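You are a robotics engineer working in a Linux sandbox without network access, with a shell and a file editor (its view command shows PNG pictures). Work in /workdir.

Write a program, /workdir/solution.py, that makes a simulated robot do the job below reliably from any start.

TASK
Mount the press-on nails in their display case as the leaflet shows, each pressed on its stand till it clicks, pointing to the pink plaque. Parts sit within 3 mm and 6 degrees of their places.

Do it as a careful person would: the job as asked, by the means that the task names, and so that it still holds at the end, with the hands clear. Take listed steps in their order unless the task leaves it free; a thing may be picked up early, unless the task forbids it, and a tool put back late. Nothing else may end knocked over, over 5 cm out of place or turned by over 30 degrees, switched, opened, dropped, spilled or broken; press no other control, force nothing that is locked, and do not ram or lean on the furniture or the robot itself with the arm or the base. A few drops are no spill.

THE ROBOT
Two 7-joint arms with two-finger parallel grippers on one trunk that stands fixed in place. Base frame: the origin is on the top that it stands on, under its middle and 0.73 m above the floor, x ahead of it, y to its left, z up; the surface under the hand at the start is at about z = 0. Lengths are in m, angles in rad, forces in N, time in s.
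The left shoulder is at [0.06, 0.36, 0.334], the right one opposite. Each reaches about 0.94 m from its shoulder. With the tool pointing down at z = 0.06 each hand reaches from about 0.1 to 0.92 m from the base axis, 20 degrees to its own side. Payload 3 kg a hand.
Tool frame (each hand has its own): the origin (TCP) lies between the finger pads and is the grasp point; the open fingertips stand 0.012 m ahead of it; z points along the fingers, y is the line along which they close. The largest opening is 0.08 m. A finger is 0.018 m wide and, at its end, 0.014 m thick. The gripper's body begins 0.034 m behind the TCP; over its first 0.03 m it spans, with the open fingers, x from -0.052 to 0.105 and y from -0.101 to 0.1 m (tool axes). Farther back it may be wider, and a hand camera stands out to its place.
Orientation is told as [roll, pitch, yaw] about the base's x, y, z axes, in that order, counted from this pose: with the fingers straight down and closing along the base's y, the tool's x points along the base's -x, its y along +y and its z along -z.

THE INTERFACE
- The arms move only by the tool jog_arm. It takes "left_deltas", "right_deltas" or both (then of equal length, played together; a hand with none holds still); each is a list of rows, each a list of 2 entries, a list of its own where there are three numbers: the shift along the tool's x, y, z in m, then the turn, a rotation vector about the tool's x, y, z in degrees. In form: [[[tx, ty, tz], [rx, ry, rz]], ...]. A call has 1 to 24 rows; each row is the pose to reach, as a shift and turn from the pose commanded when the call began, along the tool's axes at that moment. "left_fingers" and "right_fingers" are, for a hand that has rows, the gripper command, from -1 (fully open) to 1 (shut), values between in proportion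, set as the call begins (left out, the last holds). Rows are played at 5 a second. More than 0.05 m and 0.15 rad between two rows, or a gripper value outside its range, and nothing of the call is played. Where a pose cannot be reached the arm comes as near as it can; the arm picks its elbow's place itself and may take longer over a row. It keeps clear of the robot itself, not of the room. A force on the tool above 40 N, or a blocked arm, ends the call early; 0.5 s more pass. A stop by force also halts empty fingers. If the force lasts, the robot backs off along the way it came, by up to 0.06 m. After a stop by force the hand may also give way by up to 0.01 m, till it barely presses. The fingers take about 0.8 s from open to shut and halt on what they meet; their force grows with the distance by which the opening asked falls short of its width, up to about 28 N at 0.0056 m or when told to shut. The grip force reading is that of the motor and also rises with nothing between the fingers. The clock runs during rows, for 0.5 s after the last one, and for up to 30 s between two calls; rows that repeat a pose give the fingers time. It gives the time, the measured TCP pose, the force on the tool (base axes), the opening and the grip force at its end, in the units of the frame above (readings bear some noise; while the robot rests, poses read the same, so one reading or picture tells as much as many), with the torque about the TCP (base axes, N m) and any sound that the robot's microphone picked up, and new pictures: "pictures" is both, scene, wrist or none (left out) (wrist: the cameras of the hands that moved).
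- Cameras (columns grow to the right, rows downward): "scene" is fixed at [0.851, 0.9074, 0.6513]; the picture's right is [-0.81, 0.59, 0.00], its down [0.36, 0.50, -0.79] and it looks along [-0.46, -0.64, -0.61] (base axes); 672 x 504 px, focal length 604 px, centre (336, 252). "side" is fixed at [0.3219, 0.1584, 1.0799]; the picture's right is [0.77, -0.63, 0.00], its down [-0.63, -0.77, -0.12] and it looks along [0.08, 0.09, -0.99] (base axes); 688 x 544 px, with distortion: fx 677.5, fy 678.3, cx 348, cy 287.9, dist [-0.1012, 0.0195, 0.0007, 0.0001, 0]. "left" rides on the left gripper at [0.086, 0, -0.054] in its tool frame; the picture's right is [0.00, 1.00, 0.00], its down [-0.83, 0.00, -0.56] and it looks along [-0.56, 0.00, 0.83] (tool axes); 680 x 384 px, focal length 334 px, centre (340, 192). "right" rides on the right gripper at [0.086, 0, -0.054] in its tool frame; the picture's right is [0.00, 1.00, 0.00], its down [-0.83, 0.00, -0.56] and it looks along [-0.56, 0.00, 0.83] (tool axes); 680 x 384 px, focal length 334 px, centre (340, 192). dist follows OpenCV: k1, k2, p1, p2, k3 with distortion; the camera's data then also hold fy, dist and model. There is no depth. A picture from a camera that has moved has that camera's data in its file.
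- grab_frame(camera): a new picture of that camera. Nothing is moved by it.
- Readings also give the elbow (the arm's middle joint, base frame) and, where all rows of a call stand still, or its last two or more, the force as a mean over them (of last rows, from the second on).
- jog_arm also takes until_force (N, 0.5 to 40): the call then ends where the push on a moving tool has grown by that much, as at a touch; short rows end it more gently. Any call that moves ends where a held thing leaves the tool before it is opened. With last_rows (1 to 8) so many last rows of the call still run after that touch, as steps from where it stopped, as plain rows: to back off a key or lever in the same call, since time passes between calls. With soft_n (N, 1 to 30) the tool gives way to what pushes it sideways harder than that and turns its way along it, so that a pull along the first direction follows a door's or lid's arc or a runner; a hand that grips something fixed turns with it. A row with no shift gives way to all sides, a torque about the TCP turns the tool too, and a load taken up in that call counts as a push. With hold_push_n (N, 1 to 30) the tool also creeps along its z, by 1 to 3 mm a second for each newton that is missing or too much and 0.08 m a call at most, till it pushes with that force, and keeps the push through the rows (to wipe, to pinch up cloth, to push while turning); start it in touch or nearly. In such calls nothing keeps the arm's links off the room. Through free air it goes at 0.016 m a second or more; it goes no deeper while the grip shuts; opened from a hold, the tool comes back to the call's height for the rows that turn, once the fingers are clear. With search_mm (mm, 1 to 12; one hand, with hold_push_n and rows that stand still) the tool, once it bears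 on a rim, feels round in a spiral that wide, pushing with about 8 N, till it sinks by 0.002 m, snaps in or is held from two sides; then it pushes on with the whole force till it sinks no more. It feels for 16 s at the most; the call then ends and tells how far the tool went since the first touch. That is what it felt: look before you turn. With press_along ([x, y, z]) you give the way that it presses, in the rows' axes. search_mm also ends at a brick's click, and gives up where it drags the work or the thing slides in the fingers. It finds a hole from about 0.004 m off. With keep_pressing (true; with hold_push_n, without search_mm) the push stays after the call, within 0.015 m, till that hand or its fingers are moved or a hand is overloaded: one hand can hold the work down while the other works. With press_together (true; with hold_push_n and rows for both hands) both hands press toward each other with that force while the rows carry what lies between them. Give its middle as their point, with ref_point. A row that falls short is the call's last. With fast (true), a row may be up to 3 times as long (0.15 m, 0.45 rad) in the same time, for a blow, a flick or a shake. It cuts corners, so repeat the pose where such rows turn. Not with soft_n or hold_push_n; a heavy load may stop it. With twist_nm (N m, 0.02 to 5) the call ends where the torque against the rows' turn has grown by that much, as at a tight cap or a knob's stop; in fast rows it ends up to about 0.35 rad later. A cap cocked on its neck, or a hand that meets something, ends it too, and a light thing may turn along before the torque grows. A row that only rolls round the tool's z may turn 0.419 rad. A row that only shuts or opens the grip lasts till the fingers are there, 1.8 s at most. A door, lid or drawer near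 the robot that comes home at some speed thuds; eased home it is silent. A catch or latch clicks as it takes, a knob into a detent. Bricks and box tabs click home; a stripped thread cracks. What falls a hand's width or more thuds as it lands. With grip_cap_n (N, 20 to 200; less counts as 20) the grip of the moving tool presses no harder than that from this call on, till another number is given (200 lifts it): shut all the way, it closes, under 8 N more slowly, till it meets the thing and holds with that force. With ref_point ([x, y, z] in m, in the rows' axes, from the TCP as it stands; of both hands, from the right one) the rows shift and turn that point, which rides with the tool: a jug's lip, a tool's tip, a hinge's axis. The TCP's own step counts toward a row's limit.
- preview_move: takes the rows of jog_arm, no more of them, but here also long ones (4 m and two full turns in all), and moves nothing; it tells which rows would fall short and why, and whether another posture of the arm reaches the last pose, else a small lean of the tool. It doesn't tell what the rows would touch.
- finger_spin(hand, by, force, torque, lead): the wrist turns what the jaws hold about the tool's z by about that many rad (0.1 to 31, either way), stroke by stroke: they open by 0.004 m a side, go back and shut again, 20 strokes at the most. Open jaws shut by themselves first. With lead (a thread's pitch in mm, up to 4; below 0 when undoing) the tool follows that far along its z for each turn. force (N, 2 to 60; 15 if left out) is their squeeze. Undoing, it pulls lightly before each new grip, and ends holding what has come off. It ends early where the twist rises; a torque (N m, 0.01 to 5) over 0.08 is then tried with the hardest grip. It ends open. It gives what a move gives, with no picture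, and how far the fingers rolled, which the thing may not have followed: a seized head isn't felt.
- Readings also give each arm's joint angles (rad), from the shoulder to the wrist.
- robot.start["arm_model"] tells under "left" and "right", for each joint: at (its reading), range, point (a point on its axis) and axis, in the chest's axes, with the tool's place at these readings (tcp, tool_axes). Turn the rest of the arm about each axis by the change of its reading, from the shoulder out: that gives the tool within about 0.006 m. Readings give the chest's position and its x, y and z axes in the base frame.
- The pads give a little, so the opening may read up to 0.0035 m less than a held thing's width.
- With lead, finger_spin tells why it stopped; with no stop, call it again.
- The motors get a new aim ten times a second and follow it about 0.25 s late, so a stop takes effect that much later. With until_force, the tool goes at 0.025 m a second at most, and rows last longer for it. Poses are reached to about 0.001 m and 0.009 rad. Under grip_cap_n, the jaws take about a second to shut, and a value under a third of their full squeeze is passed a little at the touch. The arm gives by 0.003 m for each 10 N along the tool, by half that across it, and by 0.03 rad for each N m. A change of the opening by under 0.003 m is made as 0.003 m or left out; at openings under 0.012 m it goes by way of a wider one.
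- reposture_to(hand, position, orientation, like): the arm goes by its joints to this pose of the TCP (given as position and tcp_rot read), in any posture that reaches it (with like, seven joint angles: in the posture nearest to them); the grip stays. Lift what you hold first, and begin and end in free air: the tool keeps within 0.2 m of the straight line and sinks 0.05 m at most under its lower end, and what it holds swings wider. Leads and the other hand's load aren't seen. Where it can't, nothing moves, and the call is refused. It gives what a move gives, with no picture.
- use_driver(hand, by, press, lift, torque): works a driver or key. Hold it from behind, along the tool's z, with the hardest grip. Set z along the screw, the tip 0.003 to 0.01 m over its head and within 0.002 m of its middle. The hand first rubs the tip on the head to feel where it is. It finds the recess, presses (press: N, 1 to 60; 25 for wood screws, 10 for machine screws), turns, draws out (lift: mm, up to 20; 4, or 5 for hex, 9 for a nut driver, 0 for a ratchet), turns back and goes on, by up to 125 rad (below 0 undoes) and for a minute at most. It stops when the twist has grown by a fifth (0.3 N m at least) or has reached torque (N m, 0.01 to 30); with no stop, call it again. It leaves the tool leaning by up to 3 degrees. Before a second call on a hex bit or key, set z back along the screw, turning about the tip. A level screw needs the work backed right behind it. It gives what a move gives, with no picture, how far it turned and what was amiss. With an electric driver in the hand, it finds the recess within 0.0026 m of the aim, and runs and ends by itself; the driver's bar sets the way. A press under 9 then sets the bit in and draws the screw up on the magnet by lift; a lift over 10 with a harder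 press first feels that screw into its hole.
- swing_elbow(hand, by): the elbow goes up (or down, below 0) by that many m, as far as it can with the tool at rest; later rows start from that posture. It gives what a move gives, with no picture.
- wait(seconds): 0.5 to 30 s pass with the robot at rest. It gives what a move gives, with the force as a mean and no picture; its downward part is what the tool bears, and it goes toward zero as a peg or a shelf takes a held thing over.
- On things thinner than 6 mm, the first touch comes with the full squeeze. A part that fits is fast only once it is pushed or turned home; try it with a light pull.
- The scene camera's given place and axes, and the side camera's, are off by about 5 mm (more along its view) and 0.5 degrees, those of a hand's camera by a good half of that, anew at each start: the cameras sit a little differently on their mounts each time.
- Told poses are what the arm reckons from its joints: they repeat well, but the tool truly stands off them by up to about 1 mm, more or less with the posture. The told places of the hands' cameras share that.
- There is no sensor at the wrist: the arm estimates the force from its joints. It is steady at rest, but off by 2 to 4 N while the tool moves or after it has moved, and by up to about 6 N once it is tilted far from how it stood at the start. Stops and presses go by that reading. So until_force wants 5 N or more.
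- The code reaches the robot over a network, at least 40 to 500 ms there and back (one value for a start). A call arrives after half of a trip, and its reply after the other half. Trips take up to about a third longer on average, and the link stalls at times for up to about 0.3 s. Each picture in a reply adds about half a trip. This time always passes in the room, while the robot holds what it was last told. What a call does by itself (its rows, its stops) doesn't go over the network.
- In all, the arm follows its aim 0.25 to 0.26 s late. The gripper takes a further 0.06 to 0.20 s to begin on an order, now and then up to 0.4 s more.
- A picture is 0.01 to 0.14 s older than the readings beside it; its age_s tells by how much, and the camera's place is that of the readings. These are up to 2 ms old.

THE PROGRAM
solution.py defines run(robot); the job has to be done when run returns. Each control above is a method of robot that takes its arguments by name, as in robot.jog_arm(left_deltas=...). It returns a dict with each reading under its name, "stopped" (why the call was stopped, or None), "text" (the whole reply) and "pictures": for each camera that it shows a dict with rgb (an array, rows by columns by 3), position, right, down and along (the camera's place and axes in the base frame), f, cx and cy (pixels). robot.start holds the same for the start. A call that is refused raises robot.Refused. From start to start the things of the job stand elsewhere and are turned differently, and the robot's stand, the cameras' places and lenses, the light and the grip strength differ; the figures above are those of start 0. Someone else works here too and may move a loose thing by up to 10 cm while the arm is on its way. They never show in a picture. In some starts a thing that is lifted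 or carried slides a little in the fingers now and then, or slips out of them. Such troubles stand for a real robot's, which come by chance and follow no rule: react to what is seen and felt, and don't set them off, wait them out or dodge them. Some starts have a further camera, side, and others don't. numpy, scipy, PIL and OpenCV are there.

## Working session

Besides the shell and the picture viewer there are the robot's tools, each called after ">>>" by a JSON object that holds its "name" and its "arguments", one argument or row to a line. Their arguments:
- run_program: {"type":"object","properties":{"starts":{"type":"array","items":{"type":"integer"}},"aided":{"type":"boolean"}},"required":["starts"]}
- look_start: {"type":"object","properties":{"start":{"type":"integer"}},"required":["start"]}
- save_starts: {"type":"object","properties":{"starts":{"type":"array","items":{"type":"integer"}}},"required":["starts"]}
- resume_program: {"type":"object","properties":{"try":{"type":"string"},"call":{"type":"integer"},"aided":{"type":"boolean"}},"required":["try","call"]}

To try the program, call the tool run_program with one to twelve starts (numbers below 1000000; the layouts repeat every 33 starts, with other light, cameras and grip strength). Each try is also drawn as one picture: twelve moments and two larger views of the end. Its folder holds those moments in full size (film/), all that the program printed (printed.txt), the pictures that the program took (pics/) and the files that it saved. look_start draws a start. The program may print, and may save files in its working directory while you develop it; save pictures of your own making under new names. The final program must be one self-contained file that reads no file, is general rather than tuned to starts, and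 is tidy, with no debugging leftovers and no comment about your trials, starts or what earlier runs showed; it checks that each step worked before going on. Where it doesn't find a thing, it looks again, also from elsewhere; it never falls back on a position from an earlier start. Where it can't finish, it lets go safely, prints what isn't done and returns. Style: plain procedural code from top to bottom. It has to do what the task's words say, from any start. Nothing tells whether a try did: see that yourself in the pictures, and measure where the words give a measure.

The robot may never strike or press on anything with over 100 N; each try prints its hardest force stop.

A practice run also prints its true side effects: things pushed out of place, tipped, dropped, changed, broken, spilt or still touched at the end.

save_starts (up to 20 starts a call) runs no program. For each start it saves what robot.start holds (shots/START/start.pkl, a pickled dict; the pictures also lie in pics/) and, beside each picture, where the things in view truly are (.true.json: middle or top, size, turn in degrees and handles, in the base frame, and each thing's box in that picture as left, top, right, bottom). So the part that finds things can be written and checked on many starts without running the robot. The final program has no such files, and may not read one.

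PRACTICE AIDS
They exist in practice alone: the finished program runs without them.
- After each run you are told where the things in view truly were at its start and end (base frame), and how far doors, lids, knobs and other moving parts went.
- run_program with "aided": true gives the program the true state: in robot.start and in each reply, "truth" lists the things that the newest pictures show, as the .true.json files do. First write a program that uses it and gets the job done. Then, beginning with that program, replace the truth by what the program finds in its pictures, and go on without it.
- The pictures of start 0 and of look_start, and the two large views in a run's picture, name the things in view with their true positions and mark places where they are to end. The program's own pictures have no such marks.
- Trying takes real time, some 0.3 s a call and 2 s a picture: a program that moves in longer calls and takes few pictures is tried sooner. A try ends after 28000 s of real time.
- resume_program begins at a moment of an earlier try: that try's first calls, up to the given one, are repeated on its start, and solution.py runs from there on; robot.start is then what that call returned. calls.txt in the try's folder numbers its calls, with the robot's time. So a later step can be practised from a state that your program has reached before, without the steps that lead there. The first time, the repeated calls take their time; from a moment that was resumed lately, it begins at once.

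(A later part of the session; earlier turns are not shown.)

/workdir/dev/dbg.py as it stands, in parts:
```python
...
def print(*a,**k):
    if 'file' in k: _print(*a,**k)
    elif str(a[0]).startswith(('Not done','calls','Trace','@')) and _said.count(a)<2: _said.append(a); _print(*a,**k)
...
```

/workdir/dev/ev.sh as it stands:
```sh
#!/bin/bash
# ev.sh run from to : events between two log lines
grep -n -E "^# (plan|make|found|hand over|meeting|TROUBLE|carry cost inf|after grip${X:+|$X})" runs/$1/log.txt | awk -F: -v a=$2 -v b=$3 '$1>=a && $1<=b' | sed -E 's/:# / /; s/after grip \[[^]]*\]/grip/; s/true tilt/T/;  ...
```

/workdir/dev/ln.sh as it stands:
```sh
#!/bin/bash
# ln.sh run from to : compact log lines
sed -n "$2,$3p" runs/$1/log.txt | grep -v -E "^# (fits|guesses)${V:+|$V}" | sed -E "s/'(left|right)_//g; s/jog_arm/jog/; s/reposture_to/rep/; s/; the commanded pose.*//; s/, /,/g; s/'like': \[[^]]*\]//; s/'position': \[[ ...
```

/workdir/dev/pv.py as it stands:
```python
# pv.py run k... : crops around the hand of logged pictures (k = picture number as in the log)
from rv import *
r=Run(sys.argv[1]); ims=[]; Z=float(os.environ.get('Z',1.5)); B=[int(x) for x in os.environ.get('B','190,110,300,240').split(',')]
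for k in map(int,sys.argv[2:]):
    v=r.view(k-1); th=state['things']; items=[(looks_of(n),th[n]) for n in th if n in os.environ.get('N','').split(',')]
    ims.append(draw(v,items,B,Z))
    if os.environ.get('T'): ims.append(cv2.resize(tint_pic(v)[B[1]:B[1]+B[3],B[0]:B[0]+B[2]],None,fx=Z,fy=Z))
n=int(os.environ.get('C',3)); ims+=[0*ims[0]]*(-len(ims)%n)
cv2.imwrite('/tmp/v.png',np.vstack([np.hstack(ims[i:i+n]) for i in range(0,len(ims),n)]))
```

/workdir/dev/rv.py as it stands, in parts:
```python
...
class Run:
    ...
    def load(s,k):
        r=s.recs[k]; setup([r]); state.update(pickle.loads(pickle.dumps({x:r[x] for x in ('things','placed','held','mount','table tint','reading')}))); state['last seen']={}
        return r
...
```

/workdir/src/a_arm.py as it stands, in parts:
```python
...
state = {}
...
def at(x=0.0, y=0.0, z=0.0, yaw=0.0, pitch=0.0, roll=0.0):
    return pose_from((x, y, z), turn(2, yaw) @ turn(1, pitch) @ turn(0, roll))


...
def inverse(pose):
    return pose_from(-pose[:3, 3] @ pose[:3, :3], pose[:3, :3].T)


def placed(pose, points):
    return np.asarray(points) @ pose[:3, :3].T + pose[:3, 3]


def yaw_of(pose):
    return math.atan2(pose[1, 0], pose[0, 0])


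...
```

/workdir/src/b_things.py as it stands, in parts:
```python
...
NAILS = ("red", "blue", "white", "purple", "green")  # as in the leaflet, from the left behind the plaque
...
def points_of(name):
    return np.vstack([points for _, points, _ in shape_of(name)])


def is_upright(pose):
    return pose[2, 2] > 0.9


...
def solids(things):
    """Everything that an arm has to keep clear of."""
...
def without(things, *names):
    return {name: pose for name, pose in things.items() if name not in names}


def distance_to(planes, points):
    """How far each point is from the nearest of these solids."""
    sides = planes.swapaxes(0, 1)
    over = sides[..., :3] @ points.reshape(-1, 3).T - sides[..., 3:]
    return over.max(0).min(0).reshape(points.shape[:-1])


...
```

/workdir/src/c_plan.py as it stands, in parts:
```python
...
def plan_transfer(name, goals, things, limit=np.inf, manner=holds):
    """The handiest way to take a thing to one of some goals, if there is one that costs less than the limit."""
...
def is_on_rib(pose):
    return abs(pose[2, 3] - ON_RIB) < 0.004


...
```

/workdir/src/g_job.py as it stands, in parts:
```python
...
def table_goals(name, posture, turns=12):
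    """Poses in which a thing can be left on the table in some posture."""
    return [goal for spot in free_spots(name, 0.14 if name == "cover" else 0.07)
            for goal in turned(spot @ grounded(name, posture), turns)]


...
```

```bash
cd /workdir && for s in 430 434 441; do echo == $s; grep -n -E "^# (found|confirm) rack|plan rack" runs/047_start$s/log.txt | cut -c1-140 | head -8; done; dev/ev.sh 047_start434 1086 1160 30
```

```text
== 430
34:# found rack | err -1.2 1.0 -5.7 yaw 180 tilt 0 true tilt 0
1391:# found rack | err -0.6 -0.2 -5.6 yaw 179 tilt 0 true tilt 0
1515:# found rack | err -1.0 0.1 -5.5 yaw 180 tilt 0 true tilt 0
== 434
34:# found rack | err 0.5 0.7 -5.9 yaw -180 tilt 0 true tilt 0
604:# plan rack right cost 0.9 lean -0.00
610:# confirm rack agreement 0.82 moved [-1.1 -0.9 -0.2 mm -0.0 -0.0 0.0 deg] | err -0.2 -0.6 -6.1 yaw -180 tilt 0 true tilt 0
614:# confirm rack agreement 0.83 moved [0.1 0.3 -0.3 mm 0.0 -0.0 0.1 deg] | err -0.2 -0.3 -6.4 yaw -180 tilt 0 true tilt 0
== 441
35:# found rack | err -0.1 -0.1 -6.1 yaw -180 tilt 0 true tilt 0
1217:# found rack | err 0.2 -0.3 -5.4 yaw -180 tilt 0 true tilt 0
1086 TROUBLE green nail the green slipped out (test)
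1095 found green | err -0.5 0.8 -0.6 yaw 0 tilt 180 T 180
1107 make way green inf -> 30.0 None
1108 plan drag green right cost 3.2 lean -0.00
1132 found green | err -0.6 0.5 -0.4 yaw -0 tilt 180 T 180
1151 make way green inf -> 30.0 None
1152 plan green right cost 6.5 lean -0.00
1160 make way green inf -> 15.7 green
```

```bash
cd /workdir && cat src/e_see.py
```

```text
# ---------------------------------------------------------------- reading pictures

# A tint lies along a stretch of log(red / green), log(blue / green), and within a range of log brightness,
# all counted from the table top's: from, to, spread, darkest, lightest.
TINTS = {"table": ((-0.025, 0.008), (0.05, -0.02), 0.024, -1.0, 1.5),
         "cover": ((-0.08, 0.012), (-0.14, 0.015), 0.022, -0.8, 0.2),
         "white": ((-0.2, -0.04), (-0.15, -0.085), 0.028, -0.55, 1.5),
         "dark": ((-0.22, 0.02), (-0.1, -0.03), 0.07, -5, -0.9),
         "wood": ((0.0, -0.3), (0.12, -0.5), 0.05, -1.4, 1),
         "gold": ((0.1, -0.8), (0.3, -1.5), 0.13, -2, 1),
         "plaque": ((0.2, 0.08), (0.65, 0.38), 0.06, -1.4, 1),
         "red": ((0.7, -0.05), (2.2, 0.4), 0.13, -2.2, 1),
         "blue": ((-0.35, 0.35), (-1.2, 1.0), 0.12, -2, 1),
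         "purple": ((0.0, 0.35), (0.5, 1.2), 0.09, -2, 1),
         "green": ((-0.45, -0.15), (-1.7, -0.5), 0.1, -2, 1)}


def tint_maps(rgb, hand):
    """For each tint, how likely each pixel is to have it."""
    red, green, blue = np.log(cv2.GaussianBlur(rgb, (0, 0), 0.8) + 4).transpose(2, 0, 1)
    colour = np.stack([red - green, blue - green, (red + green + blue) / 3], -1)
    pink = (np.abs(colour[..., 0] + colour[..., 1] - 0.33) < 0.19) & (colour[..., 1] > -0.15) & (colour[..., 2] > 3.6)
    if pink.mean() > 0.06 and not is_held("cover"):
        state["table tint"][hand] = np.median(colour[pink], 0)
    colour -= state["table tint"][hand]
    likely = {}
    for tint, (start, end, spread, darkest, lightest) in TINTS.items():
        stretch = np.float32(end) - np.float32(start)
        off = colour[..., :2] - np.float32(start)
        off -= (off @ stretch / (stretch @ stretch)).clip(0, 1)[..., None] * stretch
        misfit = (off ** 2).sum(-1) / spread ** 2 + ((colour[..., 2].clip(darkest, lightest) - colour[..., 2]) / 0.12) ** 2
        likely[tint] = (1 + misfit / 6) ** -4
    total = sum(likely.values()) + 0.004
    likely["pale"] = likely["white"] + likely["dark"] * (colour[..., 2] + 1.6).clip(0, 0.5) * 2
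    likely["rim"] = total * ((cv2.morphologyEx(colour[..., 1], cv2.MORPH_BLACKHAT, np.ones((15, 15))) - 0.04) / 0.08).clip(0, 1)
    return {tint: value / total for tint, value in likely.items()}


def project(view, points):
    """The pixels of some points; far outside the picture for those behind the camera."""
    own = placed(inverse(view["camera"]), points)
    return view["centre"] + view["f"] * own[..., :2] / np.maximum(own[..., 2:], 0.01)


def sample(image, pixels):
    return cv2.remap(image, pixels.astype(np.float32), None, cv2.INTER_LINEAR)


def blank_out(view, points, margin=2):
    """Leave the part of a picture that these points span out of account."""
    ahead = points[placed(inverse(view["camera"]), points)[:, 2] > 0.012]
    if len(ahead) > 2:
        hull = cv2.convexHull(project(view, ahead).round().astype(np.int32))
        cv2.fillConvexPoly(view["open"], hull, 0)
        cv2.polylines(view["open"], [hull], True, 0, 2 * margin)


def make_view(picture, hand):
    """A hand's picture with its camera's pose, its tints and the part that the robot doesn't hide."""
    rgb, tool, width = picture["rgb"].astype(np.float32), tool_of(hand), width_of(hand)
    view = {"rgb": rgb, "tool": tool, "width": width, "camera": tool @ state["mount"][hand], "f": picture["f"],
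            "centre": np.array([picture["cx"], picture["cy"]]) - 0.5, "tints": tint_maps(rgb, hand),
            "open": np.ones(rgb.shape[:2], np.float32)}
    for side in (1, -1):
        tip = box(0.0176, 0.0146, -0.0056, 0.012, side * (width / 2 + 0.0073))
        root = np.vstack([box(0.021, 0.012, -0.0056, -0.0056, side * (width / 2 + 0.014)),
                          box(0.021, 0.016, -0.03, -0.03, side * (width / 2 + 0.02))])
        for points in (tip, root):
            blank_out(view, placed(tool, points))
    view["open nearby"] = view["open"].copy()
    others = np.c_[arm_balls(OTHER[hand], joints_of(OTHER[hand])), ARM_BALLS[:, 4]]
    corners = np.vstack([rings((1, 0), (0.7, 0.7), (0.7, -0.7))[::2], [[0, 0, 1]]])
    for ball in np.vstack([TRUNK_BALLS[:, :4], others]):
        blank_out(view, (ball[:3] + ball[3] * corners).clip((-9, -9, 0), 9))
    blank_out(view, MAST_FOOT)
    blank_out(view, MAST_PLATE)
    return view


def outline(view, shape, pose):
    """Points on the shape's plain outline: in its own axes, their outward directions in the picture, their parts."""
    hulls = []
    for _, points, _ in shape:
        pixels = project(view, placed(pose, points))
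        corners = cv2.convexHull(pixels.astype(np.float32), returnPoints=False).ravel()
        corners = np.r_[corners, corners[0]]
        sides = np.diff(pixels[corners], axis=0)
        lengths = np.linalg.norm(sides, axis=1) + 1e-9
        hulls.append((points[corners], pixels[corners[:-1]], sides[:, ::-1] * (1, -1) / lengths[:, None], lengths))
    found = []
    for index, ((tint, _, wall), (points, _, normals, lengths)) in enumerate(zip(shape, hulls)):
        run = np.r_[0, np.cumsum(lengths.clip(0, 100))]
        marks = np.arange(0.5, run[-1], 1 + run[-1] / 300)
        own = np.stack([np.interp(marks, run, points[:, i]) for i in range(3)], 1)
        outward = normals[np.searchsorted(run, marks) - 1]
        pixels = project(view, placed(pose, own))
        plain = ((project(view, placed(pose, own - (0, 0, wall))) - pixels) * outward).sum(1) < 1
        for other, (_, corners, sides, _) in enumerate(hulls):
            if other > index or (other < index and wall >= 0 and shape[other][0] == tint):
                plain &= (pixels @ sides.T - (corners * sides).sum(1)).max(1) > 1
        found.append(np.c_[own, outward, np.full(len(own), index), pixels][plain])
    found = np.vstack(found + [np.full(8, -9)])
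    found = found[sample(view["open"], found[None, :, 6:])[0] > 0.99]
    return found[:, :3], found[:, 3:5], found[:, 5].astype(int)


def edges(view, shape, pose, reach):
    """How far outward from the shape's outline the picture's edges lie, in pixels, and how clear they are."""
    own, outward, parts = outline(view, shape, pose)
    if not len(own):
        return own, outward, np.zeros(0), np.zeros(0), np.zeros(0)
    steps = np.arange(-reach - 2, reach + 2.1, 0.5)
    lines = project(view, placed(pose, own))[:, None] + steps[:, None] * outward[:, None]
    tinted = np.choose(parts[:, None], [sample(view["tints"][tint], lines) for tint, _, _ in shape])
    usable = sample(view["open"], lines)
    drop = (tinted[:, :-8] + tinted[:, 1:-7] - tinted[:, 7:-1] - tinted[:, 8:]) / 2
    agreeing = drop[:, 2 * reach].clip(0, 1)
    if reach > 2:
        drop = drop * usable[:, :-8] * usable[:, 8:] * (1 - 0.6 * (steps[4:-4] / reach) ** 2)
        drop = cv2.GaussianBlur(drop, (5, 1), 0)
        return own, outward, steps[4:-4][drop.argmax(1)], drop.max(1).clip(0, 1), agreeing
    colours = sample(view["rgb"], lines)
    contrast = colours[:, 3:5].mean(1) - colours[:, -5:-3].mean(1)
    slope = np.einsum("nsc,nc->ns", colours[:, 2:-4] - colours[:, 4:-2], contrast).clip(0) ** 2 + 1e-6
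    clear = (np.linalg.norm(contrast, axis=1) / (colours.mean((1, 2)) + 10) / 0.5).clip(0, 1)
    return own, outward, slope @ steps[3:-3] / slope.sum(1), clear * (0.3 + 0.7 * agreeing), agreeing


def fit(views, shape, guess, spread, reaches=(12, 8, 5, 3, 3, 2, 2, 2)):
    """Lay a shape on its edges in the pictures; spread is how far it may shift and turn in its own axes."""
    pose, spread = guess, np.array(spread) + 1e-7
    for reach in reaches:
        slopes, misses, weights = [], [], []
        for view in views:
            own, outward, miss, clear, _ = edges(view, view.get("shape", shape), pose, reach)
            pixels = project(view, placed(pose, own))
            slopes.append(np.stack([((project(view, placed(pose @ nudge(1e-5 * axis), own)) - pixels) * outward).sum(1)
                                    for axis in np.eye(6)], 1) / 1e-5)
            misses.append(miss)
            weights.append(clear)
        slopes, misses, weights = np.vstack(slopes) * spread, np.concatenate(misses), np.concatenate(weights)
        change, scale = np.zeros(6), reach
        for _ in range(8):
            trust = weights / (1 + ((misses - slopes @ change) / scale) ** 2) ** 2 / reach
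            change = np.linalg.solve(slopes.T * trust @ slopes + np.eye(6),
                                     slopes.T * trust @ misses - between(guess, pose) / spread)
            scale = max(0.7 * scale, reach / 4)
        pose = pose @ nudge(change * spread)
    return pose


def agreement(views, shape, pose):
    """The share of a shape's outline along which the pictures agree with it."""
    shares = np.concatenate([edges(view, view.get("shape", shape), pose, 2)[4] for view in views])
    return shares.sum() / (len(shares) + 8)


def calibrate(hand, views):
    """Find from the fingers how the hand's camera sits on its mount."""
    own = [dict(view, camera=state["mount"][hand], shape=finger_pads(view["width"]), open=np.ones_like(view["open"]))
           for view in views]
    back = [dict(view, camera=np.eye(4), shape=[part(tint, placed(inverse(view["camera"]), points))
                                               for tint, points, _ in view["shape"]]) for view in own]
    error = fit(back, None, np.eye(4), [0.003] * 3 + [0.004] * 3, (20, 12, 8, 5, 3, 3, 2, 2, 2))
    state["mount"][hand] = state["mount"][hand] @ inverse(error)
    return agreement(back, None, error)


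def hiding(views, *names):
    """Copies of the views in which these things are left out of account."""
    copies = [dict(view, open=view["open"].copy()) for view in views]
    for view in copies:
        for name in set(names) & set(state["things"]):
            points = placed(state["things"][name], points_of(name))
            blank_out(view, np.vstack([points, points * (1, 1, 0)]), 4)
    return copies


def stencils(shape, pose, cell):
    """For each tint of a shape: its lowest and highest level, and weights that answer to it in a picture from above."""
    parts = [(tint, placed(pose, points)) for tint, points, _ in shape]
    extent = max(np.linalg.norm(points[:, :2], axis=1).max() for _, points in parts)
    rim = int((0.005 + 0.08 * extent) / cell)
    middle = int(extent / cell) + rim + 1
    labels = np.full((2 * middle + 1,) * 2, -1, np.int32)
    tints = list(dict.fromkeys(tint for tint, _ in parts))
    for tint, points in parts:
        hull = cv2.convexHull(((points[:, :2] / cell + middle) * 16).round().astype(np.int32))
        cv2.fillConvexPoly(labels, hull, tints.index(tint), shift=4)
    found = {}
    for index, tint in enumerate(tints):
        inside = labels == index
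        around = cv2.dilate(inside.astype(np.uint8), cv2.getStructuringElement(cv2.MORPH_ELLIPSE, (2 * rim + 1,) * 2)) > inside
        heights = next({points[:, 2].min(), points[:, 2].max()} for own, points in parts if own == tint)
        found[tint] = heights, (inside / inside.sum() - around / around.sum()) * math.sqrt(inside.sum())
    total = sum(weights.clip(0).sum() for _, weights in found.values())
    return {tint: (heights, np.float32(weights / total)) for tint, (heights, weights) in found.items()}


def from_above(views, tint, grid):
    """How much of a tint the views show, on average, at each point of a level grid."""
    total, weight = 0, 0.05
    for view in views:
        pixels = project(view, grid)
        seen = sample(view["open"], pixels)
        total, weight = total + sample(view["tints"][tint], pixels) * seen, weight + seen
    return total / weight


def search(views, shape, posture, middle, radius, count=1):
    """The likeliest poses of a shape near a point, best first, with their scores; posture is how it rests."""
    extent = max(np.linalg.norm(placed(posture, points)[:, :2], axis=1).max() for _, points, _ in shape)
    cell = 0.005 if extent > 0.2 else 0.002
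    marks = np.arange(-radius - extent, radius + extent, cell)
    grid = np.stack(np.meshgrid(middle[0] + marks, middle[1] + marks), -1)
    tinted = {tint: np.min([from_above(views, tint, np.insert(grid, 2, height, -1)) for height in heights], 0)
              for tint, (heights, _) in stencils(shape, posture, cell).items()}
    tinted = {tint: cv2.morphologyEx(shares, cv2.MORPH_CLOSE, np.ones((3, 3))) for tint, shares in tinted.items()}
    yaws = np.linspace(0, 2 * math.pi, 1 if extent < 0.012 else 24 if extent < 0.05 else 72, endpoint=False)
    best, best_yaw = np.full(grid.shape[:2], -1.0), np.zeros(grid.shape[:2])
    for yaw in yaws:
        score = sum(cv2.filter2D(tinted[tint], -1, weights, borderType=cv2.BORDER_CONSTANT)
                    for tint, (_, weights) in stencils(shape, at(yaw=yaw) @ posture, cell).items())
        best_yaw[score > best] = yaw
        best = np.maximum(best, score)
    inward = grid @ state["inward"][:2]
    best[(np.linalg.norm(grid - middle[:2], axis=-1) > radius) | (inward < TABLE_EDGE) | (inward > WALL)] = -1
    found = []
    for _ in range(count):
        peak = np.unravel_index(best.argmax(), best.shape)
        found.append((at(*grid[peak], yaw=best_yaw[peak]) @ posture, best[peak]))
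        best[np.linalg.norm(grid - grid[peak], axis=-1) < max(0.02, extent / 3)] = -1
    return found
```

```bash
cd /workdir && X="confirm purple" dev/ev.sh 047_start430 1018 1465 60; X="confirm purple" dev/ev.sh 047_start441 854 1040 30
```

```text
1018 TROUBLE purple nail the purple isn't in its place
1025 found purple | err -0.7 -0.7 -2.4 yaw -5 tilt 0 T 32
1044 make way purple inf -> 30.0 None
1045 plan drag purple left cost 2.4 lean 0.30
1050 confirm purple 0.35 moved [0.8 -0.1 -0.0 -0.0 -0.0 1.2] | err -1.4 -0.4 -2.5 yaw -4 tilt 0 T 32
1064 found purple | err -0.1 -2.0 0.0 yaw -10 tilt 180 T 180
1083 make way purple inf -> 30.0 None
1084 plan purple right cost 6.1 lean 0.30
1091 confirm purple 0.36 moved [-1.9 -2.3 0.0 -0.0 -0.0 -7.5] | err -0.1 0.9 -0.0 yaw -3 tilt 180 T 180
1095 confirm purple 0.39 moved [0.3 -0.0 0.0 -0.0 -0.0 -0.7] | err 0.2 0.8 -0.1 yaw -2 tilt 180 T 180
1099 grip 0.0259 asked 0.0256 rough
1101 TROUBLE purple nail the fingers didn't get the purple
1111 found purple | err 0.4 -1.5 0.0 yaw -11 tilt 180 T 180
1130 make way purple inf -> 30.0 None
1131 plan drag purple right cost 2.0 lean 0.30
1138 confirm purple 0.38 moved [-2.3 -1.5 0.1 -0.0 -0.0 -8.2] | err -0.5 1.0 -0.0 yaw -3 tilt 180 T 180
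1154 found purple | err -0.7 -0.8 0.0 yaw -6 tilt 180 T 180
1173 make way purple inf -> 30.0 None
1174 plan purple right cost 3.5 lean 0.60
1181 confirm purple 0.44 moved [-0.8 -2.0 0.0 0.0 0.0 -4.6] | err -0.4 1.4 -0.0 yaw -1 tilt 180 T 180
1185 confirm purple 0.33 moved [-0.0 0.6 0.1 0.0 0.0 0.1] | err -0.7 0.9 -0.1 yaw -1 tilt 180 T 180
1189 grip 0.0137 asked 0.011 rough
1211 found purple | err 0.4 1.3 0.0 yaw 172 tilt 180 T 180
1230 make way purple inf -> 30.0 None
1231 plan drag purple left cost 0.0 lean -0.00
1236 confirm purple 0.34 moved [-1.1 1.5 0.0 -0.0 0.0 172.1] | err -0.9 -0.1 0.0 yaw -0 tilt 180 T 180
1250 found purple | err 0.4 0.9 0.0 yaw 172 tilt 180 T 180
1267 TROUBLE purple nail the white isn't in its place
1280 plan white right cost 1.6 lean -0.00
1297 grip 0.0137 asked 0.0091 
1322 plan purple left cost 0.2 lean -0.00
1327 confirm purple 0.36 moved [-1.1 1.1 0.0 -0.0 -0.0 175.2] | err -0.8 -0.0 0.0 yaw -3 tilt 180 T 180
1329 plan purple left cost 0.0 lean -0.00
1334 confirm purple 0.37 moved [0.1 -0.1 0.0 -0.0 -0.0 -2.4] | err -0.9 -0.1 -0.0 yaw -1 tilt 180 T 180
1338 confirm purple 0.39 moved [0.1 0.0 0.1 0.0 -0.0 -0.4] | err -1.0 -0.1 -0.1 yaw -1 tilt 180 T 180
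1342 grip 0.0126 asked 0.0079 
1345 meeting cost 2.6
1348 TROUBLE purple nail the purple slipped out of the fingers
1356 found purple | err 4.1 -4.4 19.0 yaw 146 tilt 0 T 166
1368 plan purple right cost 1.7 lean 0.15
1375 confirm purple 0.29 moved [-0.8 -6.1 -0.0 0.0 0.0 3.3] | err 5.7 -10.3 18.9 yaw 149 tilt 0 T 166
1379 confirm purple 0.06 moved [0.0 -0.2 0.0 0.0 -0.0 0.0] | err 5.8 -10.4 18.9 yaw 149 tilt 0 T 166
1380 TROUBLE purple nail the purple isn't where it was
1391 found rack | err -0.6 -0.2 -5.6 yaw 179 tilt 0 T 0
1398 found purple | err -0.0 -0.6 -1.1 yaw -4 tilt 180 T 166
1410 make way purple inf -> 30.0 None
1411 plan purple left cost 5.5 lean -0.00
1416 confirm purple 0.45 moved [-0.1 0.4 -0.0 -0.0 0.0 0.4] | err -0.3 -0.3 -1.0 yaw -4 tilt 180 T 166
1420 confirm purple 0.33 moved [0.2 0.6 -0.2 0.0 0.0 -1.0] | err -0.9 -0.1 -0.8 yaw -3 tilt 180 T 166
1424 grip 0.018 asked 0.016 rough
1429 TROUBLE purple nail the purple slipped out of the fingers
1438 found purple | err 3.2 4.3 -10.0 yaw 177 tilt 180 T 180
1445 found purple | err -0.6 -0.8 -10.0 yaw 1 tilt 180 T 180
1457 plan purple left cost 0.5 lean -0.00
1462 confirm purple 0.36 moved [0.1 8.6 -0.0 0.0 0.0 -177.7] | err 5.4 5.4 -9.9 yaw 178 tilt 180 T 180
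1463 TROUBLE skipped purple
1465 plan purple left cost 0.7 lean -0.00
854 TROUBLE purple nail the purple slipped out (test)
862 found purple | err -0.6 -0.7 -0.4 yaw 4 tilt 0 T 1
869 found purple | err 0.1 -0.5 -0.2 yaw 1 tilt 0 T 1
881 make way purple inf -> 30.0 None
882 plan drag purple right cost 1.9 lean 0.30
896 confirm purple 0.68 moved [-0.1 -0.6 -0.0 0.0 -0.0 0.6] | err 0.2 -1.0 -0.3 yaw 1 tilt 0 T 1
912 found purple | err -2.0 -1.4 -10.0 yaw 3 tilt 0 T 1
924 make way purple inf -> 30.0 None
925 plan purple right cost 4.5 lean -0.00
932 confirm purple 0.49 moved [-3.8 -2.9 0.1 -0.0 0.0 -0.8] | err -4.6 -5.4 -9.9 yaw 2 tilt 0 T 1
936 confirm purple 0.04 moved [-0.1 -0.2 0.1 -0.0 0.0 -0.4] | err -1.6 -3.6 -9.8 yaw 1 tilt 0 T 1
937 TROUBLE purple nail the purple isn't where it was
947 found purple | err -1.6 -1.7 -10.0 yaw -0 tilt 0 T 1
959 make way purple inf -> 30.0 None
960 plan drag purple right cost 1.0 lean -0.00
967 confirm purple 0.37 moved [8.8 4.2 0.1 0.0 -0.0 -2.2] | err 5.4 5.0 -9.9 yaw -2 tilt 0 T 1
982 found purple | err -1.3 -2.1 -9.9 yaw 0 tilt 0 T 1
994 make way purple inf -> 30.0 None
995 plan purple right cost 5.6 lean -0.00
1002 confirm purple 0.44 moved [7.3 6.3 0.1 0.0 -0.0 -3.3] | err 4.0 5.8 -9.8 yaw -3 tilt 0 T 1
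1006 confirm purple 0.13 moved [0.9 0.7 0.1 -0.0 0.0 0.5] | err 4.7 6.7 -9.8 yaw -3 tilt 0 T 1
1007 TROUBLE purple nail the purple isn't where it was
1018 found purple | err -1.3 -1.0 -10.0 yaw 1 tilt 0 T 1
1030 make way purple inf -> 30.0 None
1031 plan drag purple right cost 2.6 lean 0.30
1038 confirm purple 0.50 moved [-1.8 -1.1 0.0 -0.0 -0.0 -0.4] | err -2.8 -2.6 -10.0 yaw 1 tilt 0 T 1
```

```bash
cd /workdir && X="confirm stand 1" dev/ev.sh 047_start435 163 330 30; W=170 dev/ln.sh 047_start435 264 278
```

```text
163 TROUBLE stand in hole 2 the stand 1 slipped out (test)
172 found stand 1 | err 0.9 -0.7 -2.0 yaw 0 tilt 103 T 81
180 make way stand 1 inf -> 30.0 None
181 make way stand 1 inf -> 30.0 None
182 TROUBLE stand in hole 2 the stand 1 is out of reach
189 found stand 1 | err 0.7 -0.6 -0.9 yaw 0 tilt 101 T 81
197 make way stand 1 inf -> 30.0 None
198 make way stand 1 inf -> 30.0 None
199 TROUBLE stand in hole 2 the stand 1 is out of reach
206 found stand 1 | err 0.6 -0.6 -1.9 yaw 0 tilt 103 T 81
214 make way stand 1 inf -> 30.0 None
215 make way stand 1 inf -> 30.0 None
216 TROUBLE stand in hole 2 the stand 1 is out of reach
223 found stand 1 | err 0.4 -0.8 -1.2 yaw 0 tilt 102 T 81
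231 make way stand 1 inf -> 30.0 None
232 make way stand 1 inf -> 30.0 None
233 TROUBLE stand in hole 2 the stand 1 is out of reach
240 found stand 1 | err 0.3 -1.1 -1.2 yaw 0 tilt 102 T 81
248 plan stand 4 left cost 2.3 lean -0.00
261 grip 0.0112 asked 0 
277 TROUBLE stand in hole 2 the left hand fell short: stopped in row 2 (left hand): the force on the tool chan
285 found cover | err 0.5 -1.1 -0.4 yaw -1 tilt 0 T 0
299 TROUBLE stand in hole 2 the left hand fell short: stopped in row 2 (left hand): the force on the tool chan
307 found cover | err -1.3 -0.4 -0.1 yaw -0 tilt 0 T 0
321 TROUBLE stand in hole 2 the left hand fell short: stopped in row 2 (left hand): the force on the tool chan
329 found cover | err 2.1 -1.6 -0.1 yaw 1 tilt 0 T 0
# carry cost 2.4
133 rep l {} [0.3706,0.2328,0.129] [0.002,0.0,0.803] F [0.1,-1.0,-1.2] w 0.0112
134 picture 45 left
# in hand stand 4 0.55 0.56 moved [0.0 0.0 0.3 -0.0 0.0 -0.0] | err -0.5 -0.3 1.3 yaw 0 tilt 0 T 0
# confirm base 0.60 moved [0.7 -0.1 -0.3 0.0 -0.0 0.1] | err -0.7 -0.7 6.2 yaw 0 tilt 0 T 0
135 jog l {(6,[[0.0004,0.0006,0.0656]),uf: 12} [0.3705,0.2321,0.0634] [0.0,0.0,0.81] F [-1.4,0.5,-0.2] w 0.0112
136 picture 46 left
# in hand stand 4 0.32 0.16 moved [0.1 0.0 -0.3 -0.0 -0.0 0.0] | err -0.6 -1.0 0.2 yaw 0 tilt 0 T 0
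# confirm base 0.71 moved [-0.3 0.5 -0.1 -0.0 0.0 0.2] | err -0.4 -1.2 6.2 yaw 1 tilt 0 T 0
137 jog l {(5,[[0.0001,-0.0004,0.014]),uf: 8} [0.3705,0.2318,0.0618] [0.0,0.0,0.808] F [-0.9,1.3,0.9] w 0.0112 ["F 
# TROUBLE stand in hole 2 the left hand fell short: F 
138 jog l {(4,[[0.0,0.0,-0.0582])} [0.37,0.2318,0.1202] [0.0,0.0,0.808] F [-0.4,1.4,-2.2] w 0.0112
```

```bash
cd /workdir/dev && grep -n picture ../runs/047_start435/log.txt | awk -F: '$1>163 && $1<182' ; grep -n picture ../runs/047_start448/log.txt | awk -F: '$1>391 && $1<412'; N="stand 1" B=140,60,400,280 Z=1.6 C=2 python3 pv.py 047_start435 25 26 45 46; cp /tmp/v.png /tmp/v1.png
```

```text
167:85 picture 23 left
169:87 picture 24 left
174:89 picture 25 left
176:91 picture 26 left
395:216 picture 56 right
397:218 picture 57 right
402:220 picture 58 right
404:222 picture 59 right
```

View /tmp/v1.png

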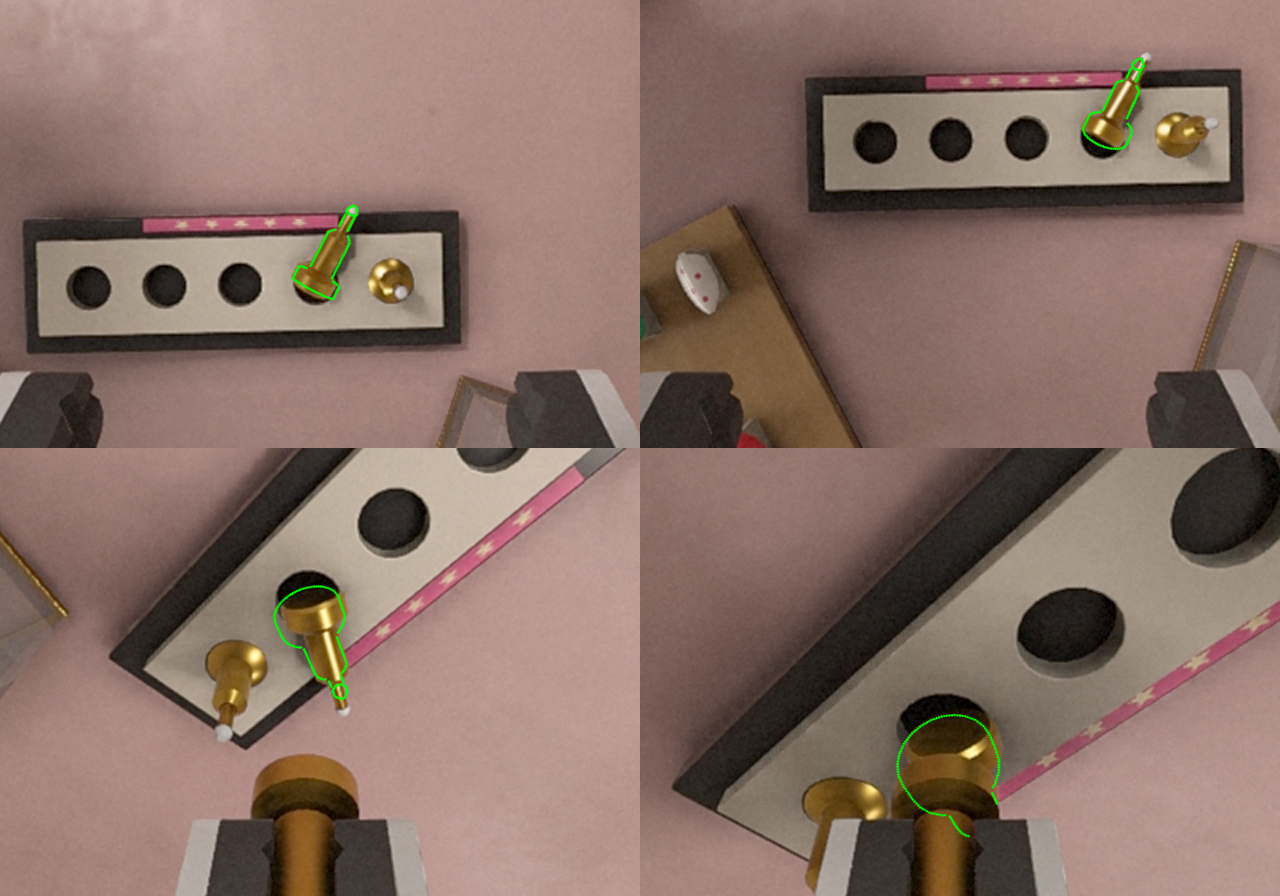

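```bash
cd /workdir && X="confirm stand [24]" dev/ev.sh 047_start448 165 505 50; cd dev; N="stand 4" B=140,60,400,280 Z=1.6 C=2 python3 pv.py 047_start448 58 59
```

```text
165 TROUBLE stand in hole 2 the stand 2 slipped out (test)
175 found stand 2 | err 0.4 -0.7 -0.9 yaw 0 tilt 102 T 103
180 found stand 2 | err -0.0 1.7 -2.4 yaw 0 tilt 103 T 103
188 make way stand 2 inf -> 30.0 None
189 plan stand 2 left cost 12.0 lean -0.30
197 confirm stand 2 0.53 moved [0.1 1.5 -0.5 0.5 -1.3 0.0] | err -1.1 0.8 -1.8 yaw 0 tilt 102 T 103
201 confirm stand 2 0.56 moved [-2.0 -1.1 -0.7 -0.6 0.4 -0.0] | err -0.2 0.9 0.1 yaw 0 tilt 102 T 103
205 grip 0.0327 asked 0 rough
211 TROUBLE stand in hole 2 the stand 2 slipped out of the fingers
221 found stand 2 | err -0.6 1.2 -0.7 yaw 0 tilt 102 T 103
228 found stand 2 | err -1.1 1.3 -1.8 yaw 0 tilt 102 T 103
236 plan stand 2 right cost 1.6 lean -0.42
241 confirm stand 2 0.71 moved [-0.2 0.4 -1.8 0.1 -0.3 -0.0] | err 0.6 0.8 -1.1 yaw 0 tilt 102 T 103
245 confirm stand 2 0.62 moved [-1.1 -0.1 0.6 -0.0 0.8 0.0] | err -0.2 0.9 -0.5 yaw 0 tilt 103 T 103
249 grip 0.0106 asked 0 
256 TROUBLE stand in hole 2 the stand 2 slipped out of the fingers
265 found stand 2 | err -0.4 -0.4 1.0 yaw 0 tilt 0 T 0
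272 found stand 2 | err -0.6 -0.2 1.0 yaw 0 tilt 0 T 0
280 plan stand 3 left cost 1.7 lean -0.00
295 grip 0.011 asked 0 
323 plan stand 0 right cost 1.9 lean 0.50
339 grip 0.011 asked 0 
369 plan stand 4 right cost 1.4 lean 0.25
374 confirm stand 4 0.61 moved [-0.4 0.4 -0.1 0.0 -0.0 0.0] | err -0.2 -0.0 1.0 yaw 0 tilt 0 T 0
378 confirm stand 4 0.56 moved [0.2 0.2 -0.2 -0.0 -0.0 0.0] | err -0.3 0.2 0.8 yaw 0 tilt 0 T 0
382 grip 0.011 asked 0 
391 TROUBLE stand in hole 4 the stand 4 slipped out (test)
400 found stand 4 | err -0.7 0.2 -0.5 yaw 0 tilt 102 T 90
410 make way stand 4 inf -> 30.0 None
411 make way stand 4 inf -> 30.0 None
412 TROUBLE stand in hole 4 the stand 4 is out of reach
419 found stand 4 | err -0.7 -0.0 -0.9 yaw 0 tilt 103 T 90
429 make way stand 4 inf -> 30.0 None
430 make way stand 4 inf -> 30.0 None
431 TROUBLE stand in hole 4 the stand 4 is out of reach
438 found stand 4 | err -1.1 -0.2 -1.2 yaw 0 tilt 102 T 90
448 make way stand 4 inf -> 30.0 None
449 make way stand 4 inf -> 30.0 None
450 TROUBLE stand in hole 4 the stand 4 is out of reach
457 found stand 4 | err -0.0 0.0 -0.2 yaw 0 tilt 102 T 90
467 make way stand 4 inf -> 30.0 None
468 make way stand 4 inf -> 30.0 None
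469 TROUBLE stand in hole 4 the stand 4 is out of reach
476 found stand 4 | err -1.0 0.1 -1.4 yaw 0 tilt 102 T 90
486 plan stand 2 right cost 3.5 lean -0.00
491 confirm stand 2 0.59 moved [-0.2 -1.1 -0.0 -0.0 -0.0 0.0] | err -0.4 0.8 1.0 yaw 0 tilt 0 T 0
495 confirm stand 2 0.53 moved [0.0 0.0 -0.0 -0.0 -0.0 -0.0] | err -0.4 0.8 1.0 yaw 0 tilt 0 T 0
499 grip 0.0108 asked 0 
505 TROUBLE stand in hole 4 the stand 2 slipped out of the fingers
```

View /tmp/v.png

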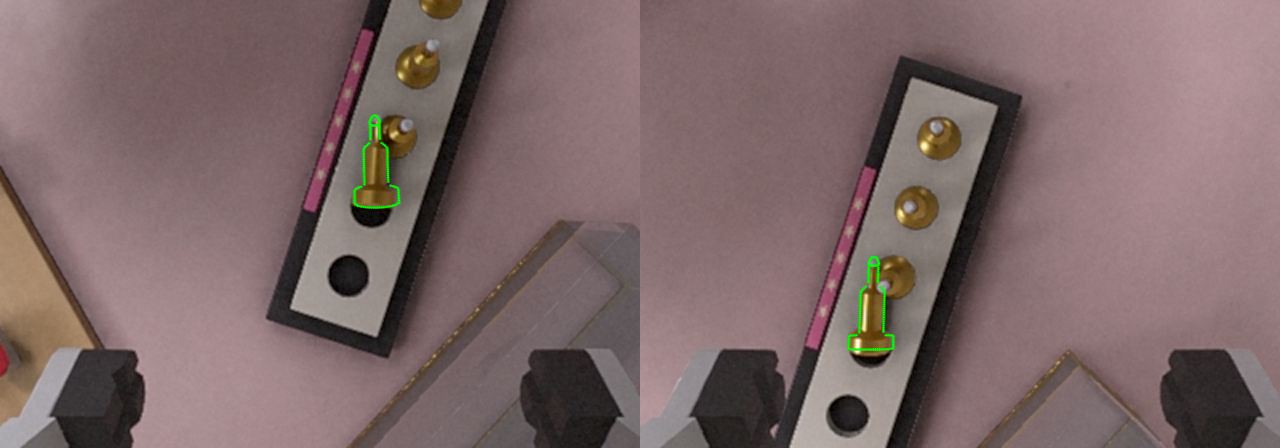

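```bash
cd /workdir && sed -n 1,110p src/a_arm.py; cat dev/off.py dev/ed.py | cut -c1-220
```

```text
"""Mounts the press-on nails in their display case: five stands, five nails, then the cover."""
import collections
import itertools
import math

import cv2
import numpy as np
from scipy.sparse.csgraph import dijkstra
from scipy.spatial.transform import Rotation

state = {}


class Trouble(Exception):
    """A step didn't go as it should."""


# ---------------------------------------------------------------- poses, as 4 x 4 matrices

def turn(axis, angle):
    """Rotation matrices about a coordinate axis."""
    cos, sin = np.cos(angle), np.sin(angle)
    i, j = (axis + 1) % 3, (axis + 2) % 3
    matrix = np.zeros(np.shape(angle) + (3, 3))
    matrix[..., axis, axis] = 1
    matrix[..., i, i] = matrix[..., j, j] = cos
    matrix[..., j, i] = sin
    matrix[..., i, j] = -sin
    return matrix


def pose_from(place, axes):
    pose = np.eye(4)
    pose[:3, :3], pose[:3, 3] = axes, place
    return pose


def at(x=0.0, y=0.0, z=0.0, yaw=0.0, pitch=0.0, roll=0.0):
    return pose_from((x, y, z), turn(2, yaw) @ turn(1, pitch) @ turn(0, roll))


def nudge(change):
    """The pose for a shift and a rotation vector."""
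    return pose_from(change[:3], Rotation.from_rotvec(change[3:]).as_matrix())


def between(start, end):
    """The shift and rotation vector from one pose to another, in the axes of the first."""
    change = inverse(start) @ end
    return np.r_[change[:3, 3], Rotation.from_matrix(change[:3, :3]).as_rotvec()]


def inverse(pose):
    return pose_from(-pose[:3, 3] @ pose[:3, :3], pose[:3, :3].T)


def placed(pose, points):
    return np.asarray(points) @ pose[:3, :3].T + pose[:3, 3]


def yaw_of(pose):
    return math.atan2(pose[1, 0], pose[0, 0])


def apart(first, second):
    """The distance between two poses, seen from above."""
    return np.linalg.norm(first[:2, 3] - second[:2, 3])


def difference(first, second):
    """How far one pose is from another; a turn counts as the shift of a point 0.05 m away."""
    return np.linalg.norm(between(first, second) * (1, 1, 1, 0.05, 0.05, 0.05))


def turned(pose, count):
    """A pose at several turns about the upright line through it."""
    return [pose_from(pose[:3, 3], turn(2, yaw) @ pose[:3, :3]) for yaw in np.linspace(0, 2 * math.pi, count, endpoint=False)]


def wrap(angle):
    return (angle + math.pi) % (2 * math.pi) - math.pi


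# ---------------------------------------------------------------- the robot

SIDE = {"left": 1, "right": -1}
OTHER = {"left": "right", "right": "left"}
LOW = np.array([-2.862, -1.728, -2.862, 0.105, -2.862, -0.576, -3.648])
HIGH = np.array([2.862, 1.728, 2.862, 3.037, 2.862, 3.124, 2.077])
UPPER_ARM = np.array([0.0825, 0, 0.316])
FOREARM = np.array([-0.0825, 0, 0.384])
WRIST = np.array([-0.088, 0, 0.2072])
DOWNWARD = at(pitch=math.pi)
CAMERA = at(0.0864, 0, -0.0538, pitch=-0.597) @ at(yaw=math.pi / 2)

# Balls that fill an arm: link, place in the link's axes, radius.
ARM_BALLS = np.array(
    [[0, 0, 0.073, 0.005, 0.057], [0, 0, -0.06, 0, 0.055], [0, 0.01, 0, -0.08, 0.068], [1, 0, 0, 0.08, 0.065],
     [1, 0, 0, 0.16, 0.058], [2, -0.065, 0, -0.08, 0.058], [2, 0, 0.05, 0, 0.06], [2, 0, -0.05, 0, 0.06],
     [3, -0.05, 0, 0.06, 0.06], [3, -0.0825, 0, 0.12, 0.058], [3, -0.0825, 0, 0.18, 0.058],
     [4, 0, 0.06, -0.15, 0.04], [4, 0, 0.085, -0.08, 0.036], [4, 0, 0.08, 0.003, 0.047], [4, 0, 0, 0, 0.053],
     [5, -0.045, 0, 0, 0.048], [5, -0.087, 0, -0.031, 0.044], [5, -0.087, 0, 0.02, 0.045],
     [6, 0, 0, -0.125, 0.046], [6, 0, 0.06, -0.125, 0.031], [6, -0.034, 0, -0.051, 0.02],
     [6, -0.034, 0, -0.075, 0.02], [6, 0.086, 0, -0.065, 0.024]]
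    + [[6, 0, y, -0.072, 0.031] for y in np.linspace(-0.071, 0.071, 5)]
    + [[6, 0, y, -0.052, 0.018] for y in np.linspace(-0.083, 0.083, 7)])
# Balls that fill the arms' feet and the mast between them: place, radius, and how far off the robot keeps its arms.
TRUNK_BALLS = np.array(
    [[x, 0.36 * side, *rest] for side in (1, -1) for x, *rest in
     ((0.06, 0.03, 0.075, 0.108), (0.06, 0.085, 0.068, 0.108), (0.06, 0.14, 0.06, 0.107), (0.06, 0.2, 0.06, 0.082),
# offline harness: program pieces + dataset views
import sys,glob,pickle,re,ast,time; sys.path.insert(0,'/workdir/dev')
for f in sorted(glob.glob('/workdir/src/*.py')): exec(compile(open(f).read(),f,'exec'))
def log(*a,**k): pass
from data import *
from tile import tile
np.set_printoptions(suppress=True,linewidth=200,precision=2)
TRUE={'nail display base':'base','clear cover':'cover','leaflet':'leaflet','nail drying block':'rack'}
def true_things(T):
    out={}; k=0
    for t in T:
        n=TRUE.get(t['name']) or (t['name'].split()[0] if 'tip' in t['name'] else None)
        if t['name']=='nail stand': n='stand %d'%k; k+=1
        if n: out[n]=at(*t['centre'][:2],t['centre'][2] if n in NAILS else t['foot_top_z'][0],math.radians(t['yaw']))
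    return out
REST={True:[-1.3,-.1,0,2.3,0,.95,-.8],False:[.15,-.95,0,2.85,0,1.25,-.6]}
def setup(recs):
    near=recs[0]['near']; side=SIDE[near]
    state.update(near=near,along=np.array([1,side,0])/2**.5,inward=np.array([1,-side,0])/2**.5,mount={h:CAMERA for h in SIDE},things={},placed={},held=None,failed=[],home={}); state.update({'last seen':{},'askew':collect
    state['table tint']={h:np.float32([.22,.03,4.8]) for h in SIDE}
def view_of(r):
    h=r['hand']; tool=pose_from(*r['pose']) if isinstance(r['pose'],tuple) else r['pose']
    state['reading']={h+'_position':tool[:3,3],h+'_tcp_rot':Rotation.from_matrix((tool@DOWNWARD)[:3,:3]).as_euler('xyz'),h+'_width':r['width'],OTHER[h]+'_joint angles':REST[OTHER[h]==state['near']]}
    v=make_view(r['pic'],h); v['tag']=r['tag']; v['hand']=h; return v
COL=dict(table=(200,170,255),white=(255,255,255),dark=(40,40,40),plaque=(255,0,255),cover=(150,150,100),gold=(0,200,255),wood=(20,70,140),red=(0,0,255),blue=(255,0,0),green=(0,160,0),purple=(160,0,130))
def tint_pic(v): return (sum(v['tints'][k][...,None]*np.float32(c) for k,c in COL.items())*(.5+.5*v['open'][...,None])).astype('uint8')
def draw(v,items,box=None,z=1,gam=.7):
    im=(255*(v['rgb'][...,::-1]/255)**gam).astype('uint8')
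    if box is None: box=(0,0,680,384)
    x0,y0,w,h=[int(b) for b in box]; im=cv2.copyMakeBorder(im,200,200,200,200,0)[y0+200:y0+200+h,x0+200:x0+200+w]
    im=cv2.resize(im,None,fx=z,fy=z,interpolation=cv2.INTER_CUBIC)
    for shape,pose,*c in items:
        own,_,_=outline(v,shape,pose)
        for p in project(v,placed(pose,own)): cv2.circle(im,tuple(np.int32(((p-(x0,y0)+.5)*z-.5)*16)),int(8*z**.5),c[0] if c else (0,255,0),-1,cv2.LINE_AA,4)
    return im
def around(v,pose,w,h=None):
    h=h or w; c=project(v,pose[:3,3]).clip((-100+w/2,-100+h/2),(780-w/2,484-h/2)); return (c[0]-w/2,c[1]-h/2,w,h)
def prepared(s,keep=lambda r:True,run='023'):
    recs,T=dataset(s,run); setup(recs)
    for h in SIDE:
        rs=[r for r in recs if r['hand']==h]
        use=[r for r in rs if r['width']>.07][:2]+[r for r in rs if r['tag'].startswith('hover') and r['width']<.05][-3:]
        if use: calibrate(h,[view_of(r) for r in use])
    return [view_of(r) for r in recs if keep(r)],true_things(T)
def slim(v,*t): return dict(v,tints={k:v['tints'][k] for k in t})
def report(groups):
    E=[]
    for G in groups:
        d=G['pose'][:3,3]-G['true'][:3,3]; tool=G['views'][0]['tool']; f=-tool[:2,1]; y=tool[:2,1]/np.linalg.norm(tool[:2,1]); x=np.array([-y[1],y[0]])
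        E.append([1000*d[:2]@x,1000*d[:2]@y,1000*d[2],math.degrees(wrap(yaw_of(G['pose'])-yaw_of(G['true']))),G['ag']])
    E=np.array(E); print('toward camera, lateral, z, yaw, ag: mean',E.mean(0),'sd',E.std(0),'max',np.abs(E).max(0),'min ag %.2f'%E[:,4].min()); return E
def sub(p,old,new):
    s=open(p).read(); assert s.count(old)==1,(p,old,s.count(old)); open(p,'w').write(s.replace(old,new))
def cut(p,a,b,new):
    s=open(p).read(); i=s.index(a); j=s.index(b,i); open(p,'w').write(s[:i]+new+s[j:])
A,B,C,D,E,F,G=['/workdir/src/%s.py'%n for n in 'a_arm b_things c_plan d_move e_see f_find g_job'.split()]
```

```bash
cd /workdir/dev && cp -r ../src ../old/src_ctx11 && cat > rk.py <<'E'
# rk.py : share of nail poses on the rack's board for which a grip exists
from rv import *
rng=np.random.default_rng(1)
for name in sys.argv[1:]:
    r=Run(name); k=next(k for k,x in enumerate(r.recs) if len(x['free ribs'])==2 and not x['held'] and all(n in x['things'] for n in NAILS+('rack','base','cover'))); x=r.load(k)
    state.update({q:x[q] for q in ('free ribs','rib way','home')}); th=state['things']; state['placed']={}
    ribs=[inverse(th['rack'])@th[n] for n in NAILS if is_on_rib(th[n])]+state['free ribs']
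    print(name,[(np.round(p[:2,3],3).tolist(),round(math.degrees(yaw_of(p)))) for p in ribs])
    res=collections.Counter()
    for i in range(40):
        while True:
            p=th['rack']@at(rng.uniform(-.058,.058),rng.uniform(-.076,.076),.013,rng.uniform(0,6.3),math.pi*(rng.random()<.75))
            if distance_to(solids(without(th,'blue')),placed(p,points_of('blue'))*(1,1,0)+(0,0,.015)).min()>0: break
        th['blue']=p; state['last seen']['blue']=p; goals=table_goals('blue',p)
        a=plan_transfer('blue',goals,th)
        if a['cost']<np.inf: res['normal']+=1; continue
        b=plan_transfer('blue',goals,th,manner=rough_holds)
        if b['cost']<np.inf: res['rough %s %d'%('up' if is_upright(p) else 'back',round(math.degrees(math.acos(min(1,abs(b['hold'][0,1]))))))]+=1
        else: res['none']+=1
    print(sorted(res.items()))
E
time python3 rk.py 047_start430 047_start434 047_start441 047_start436 | cut -c1-250
```

```text
047_start430 [([0.039, 0.048], 2), ([-0.022, -0.042], 1), ([-0.001, 0.051], -179), ([0.021, -0.039], -179), ([-0.04, 0.051], 179)]
[('none', 1), ('normal', 15), ('rough back 0', 2), ('rough back 30', 8), ('rough back 60', 6), ('rough back 90', 7), ('rough up 60', 1)]
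047_start434 [([0.039, 0.049], -3), ([-0.022, -0.042], 1), ([-0.001, 0.052], -178), ([0.021, -0.039], 180), ([-0.041, 0.051], 180)]
[('none', 2), ('normal', 18), ('rough back 0', 4), ('rough back 30', 4), ('rough back 60', 2), ('rough back 90', 7), ('rough up 60', 3)]
047_start441 [([0.04, 0.048], 1), ([-0.023, -0.042], 1), ([-0.0, 0.052], -179), ([0.021, -0.037], 180), ([-0.04, 0.053], 179)]
[('none', 1), ('normal', 20), ('rough back 0', 2), ('rough back 30', 8), ('rough back 90', 3), ('rough up 30', 2), ('rough up 60', 3), ('rough up 90', 1)]
047_start436 [([0.04, 0.048], 0), ([-0.022, -0.042], 1), ([0.0, 0.051], 180), ([0.022, -0.038], -179), ([-0.04, 0.052], -180)]
[('none', 3), ('normal', 15), ('rough back 0', 5), ('rough back 30', 6), ('rough back 90', 9), ('rough up 60', 1), ('rough up 90', 1)]
real	0m34.459s
user	0m33.577s
sys	0m0.109s
```

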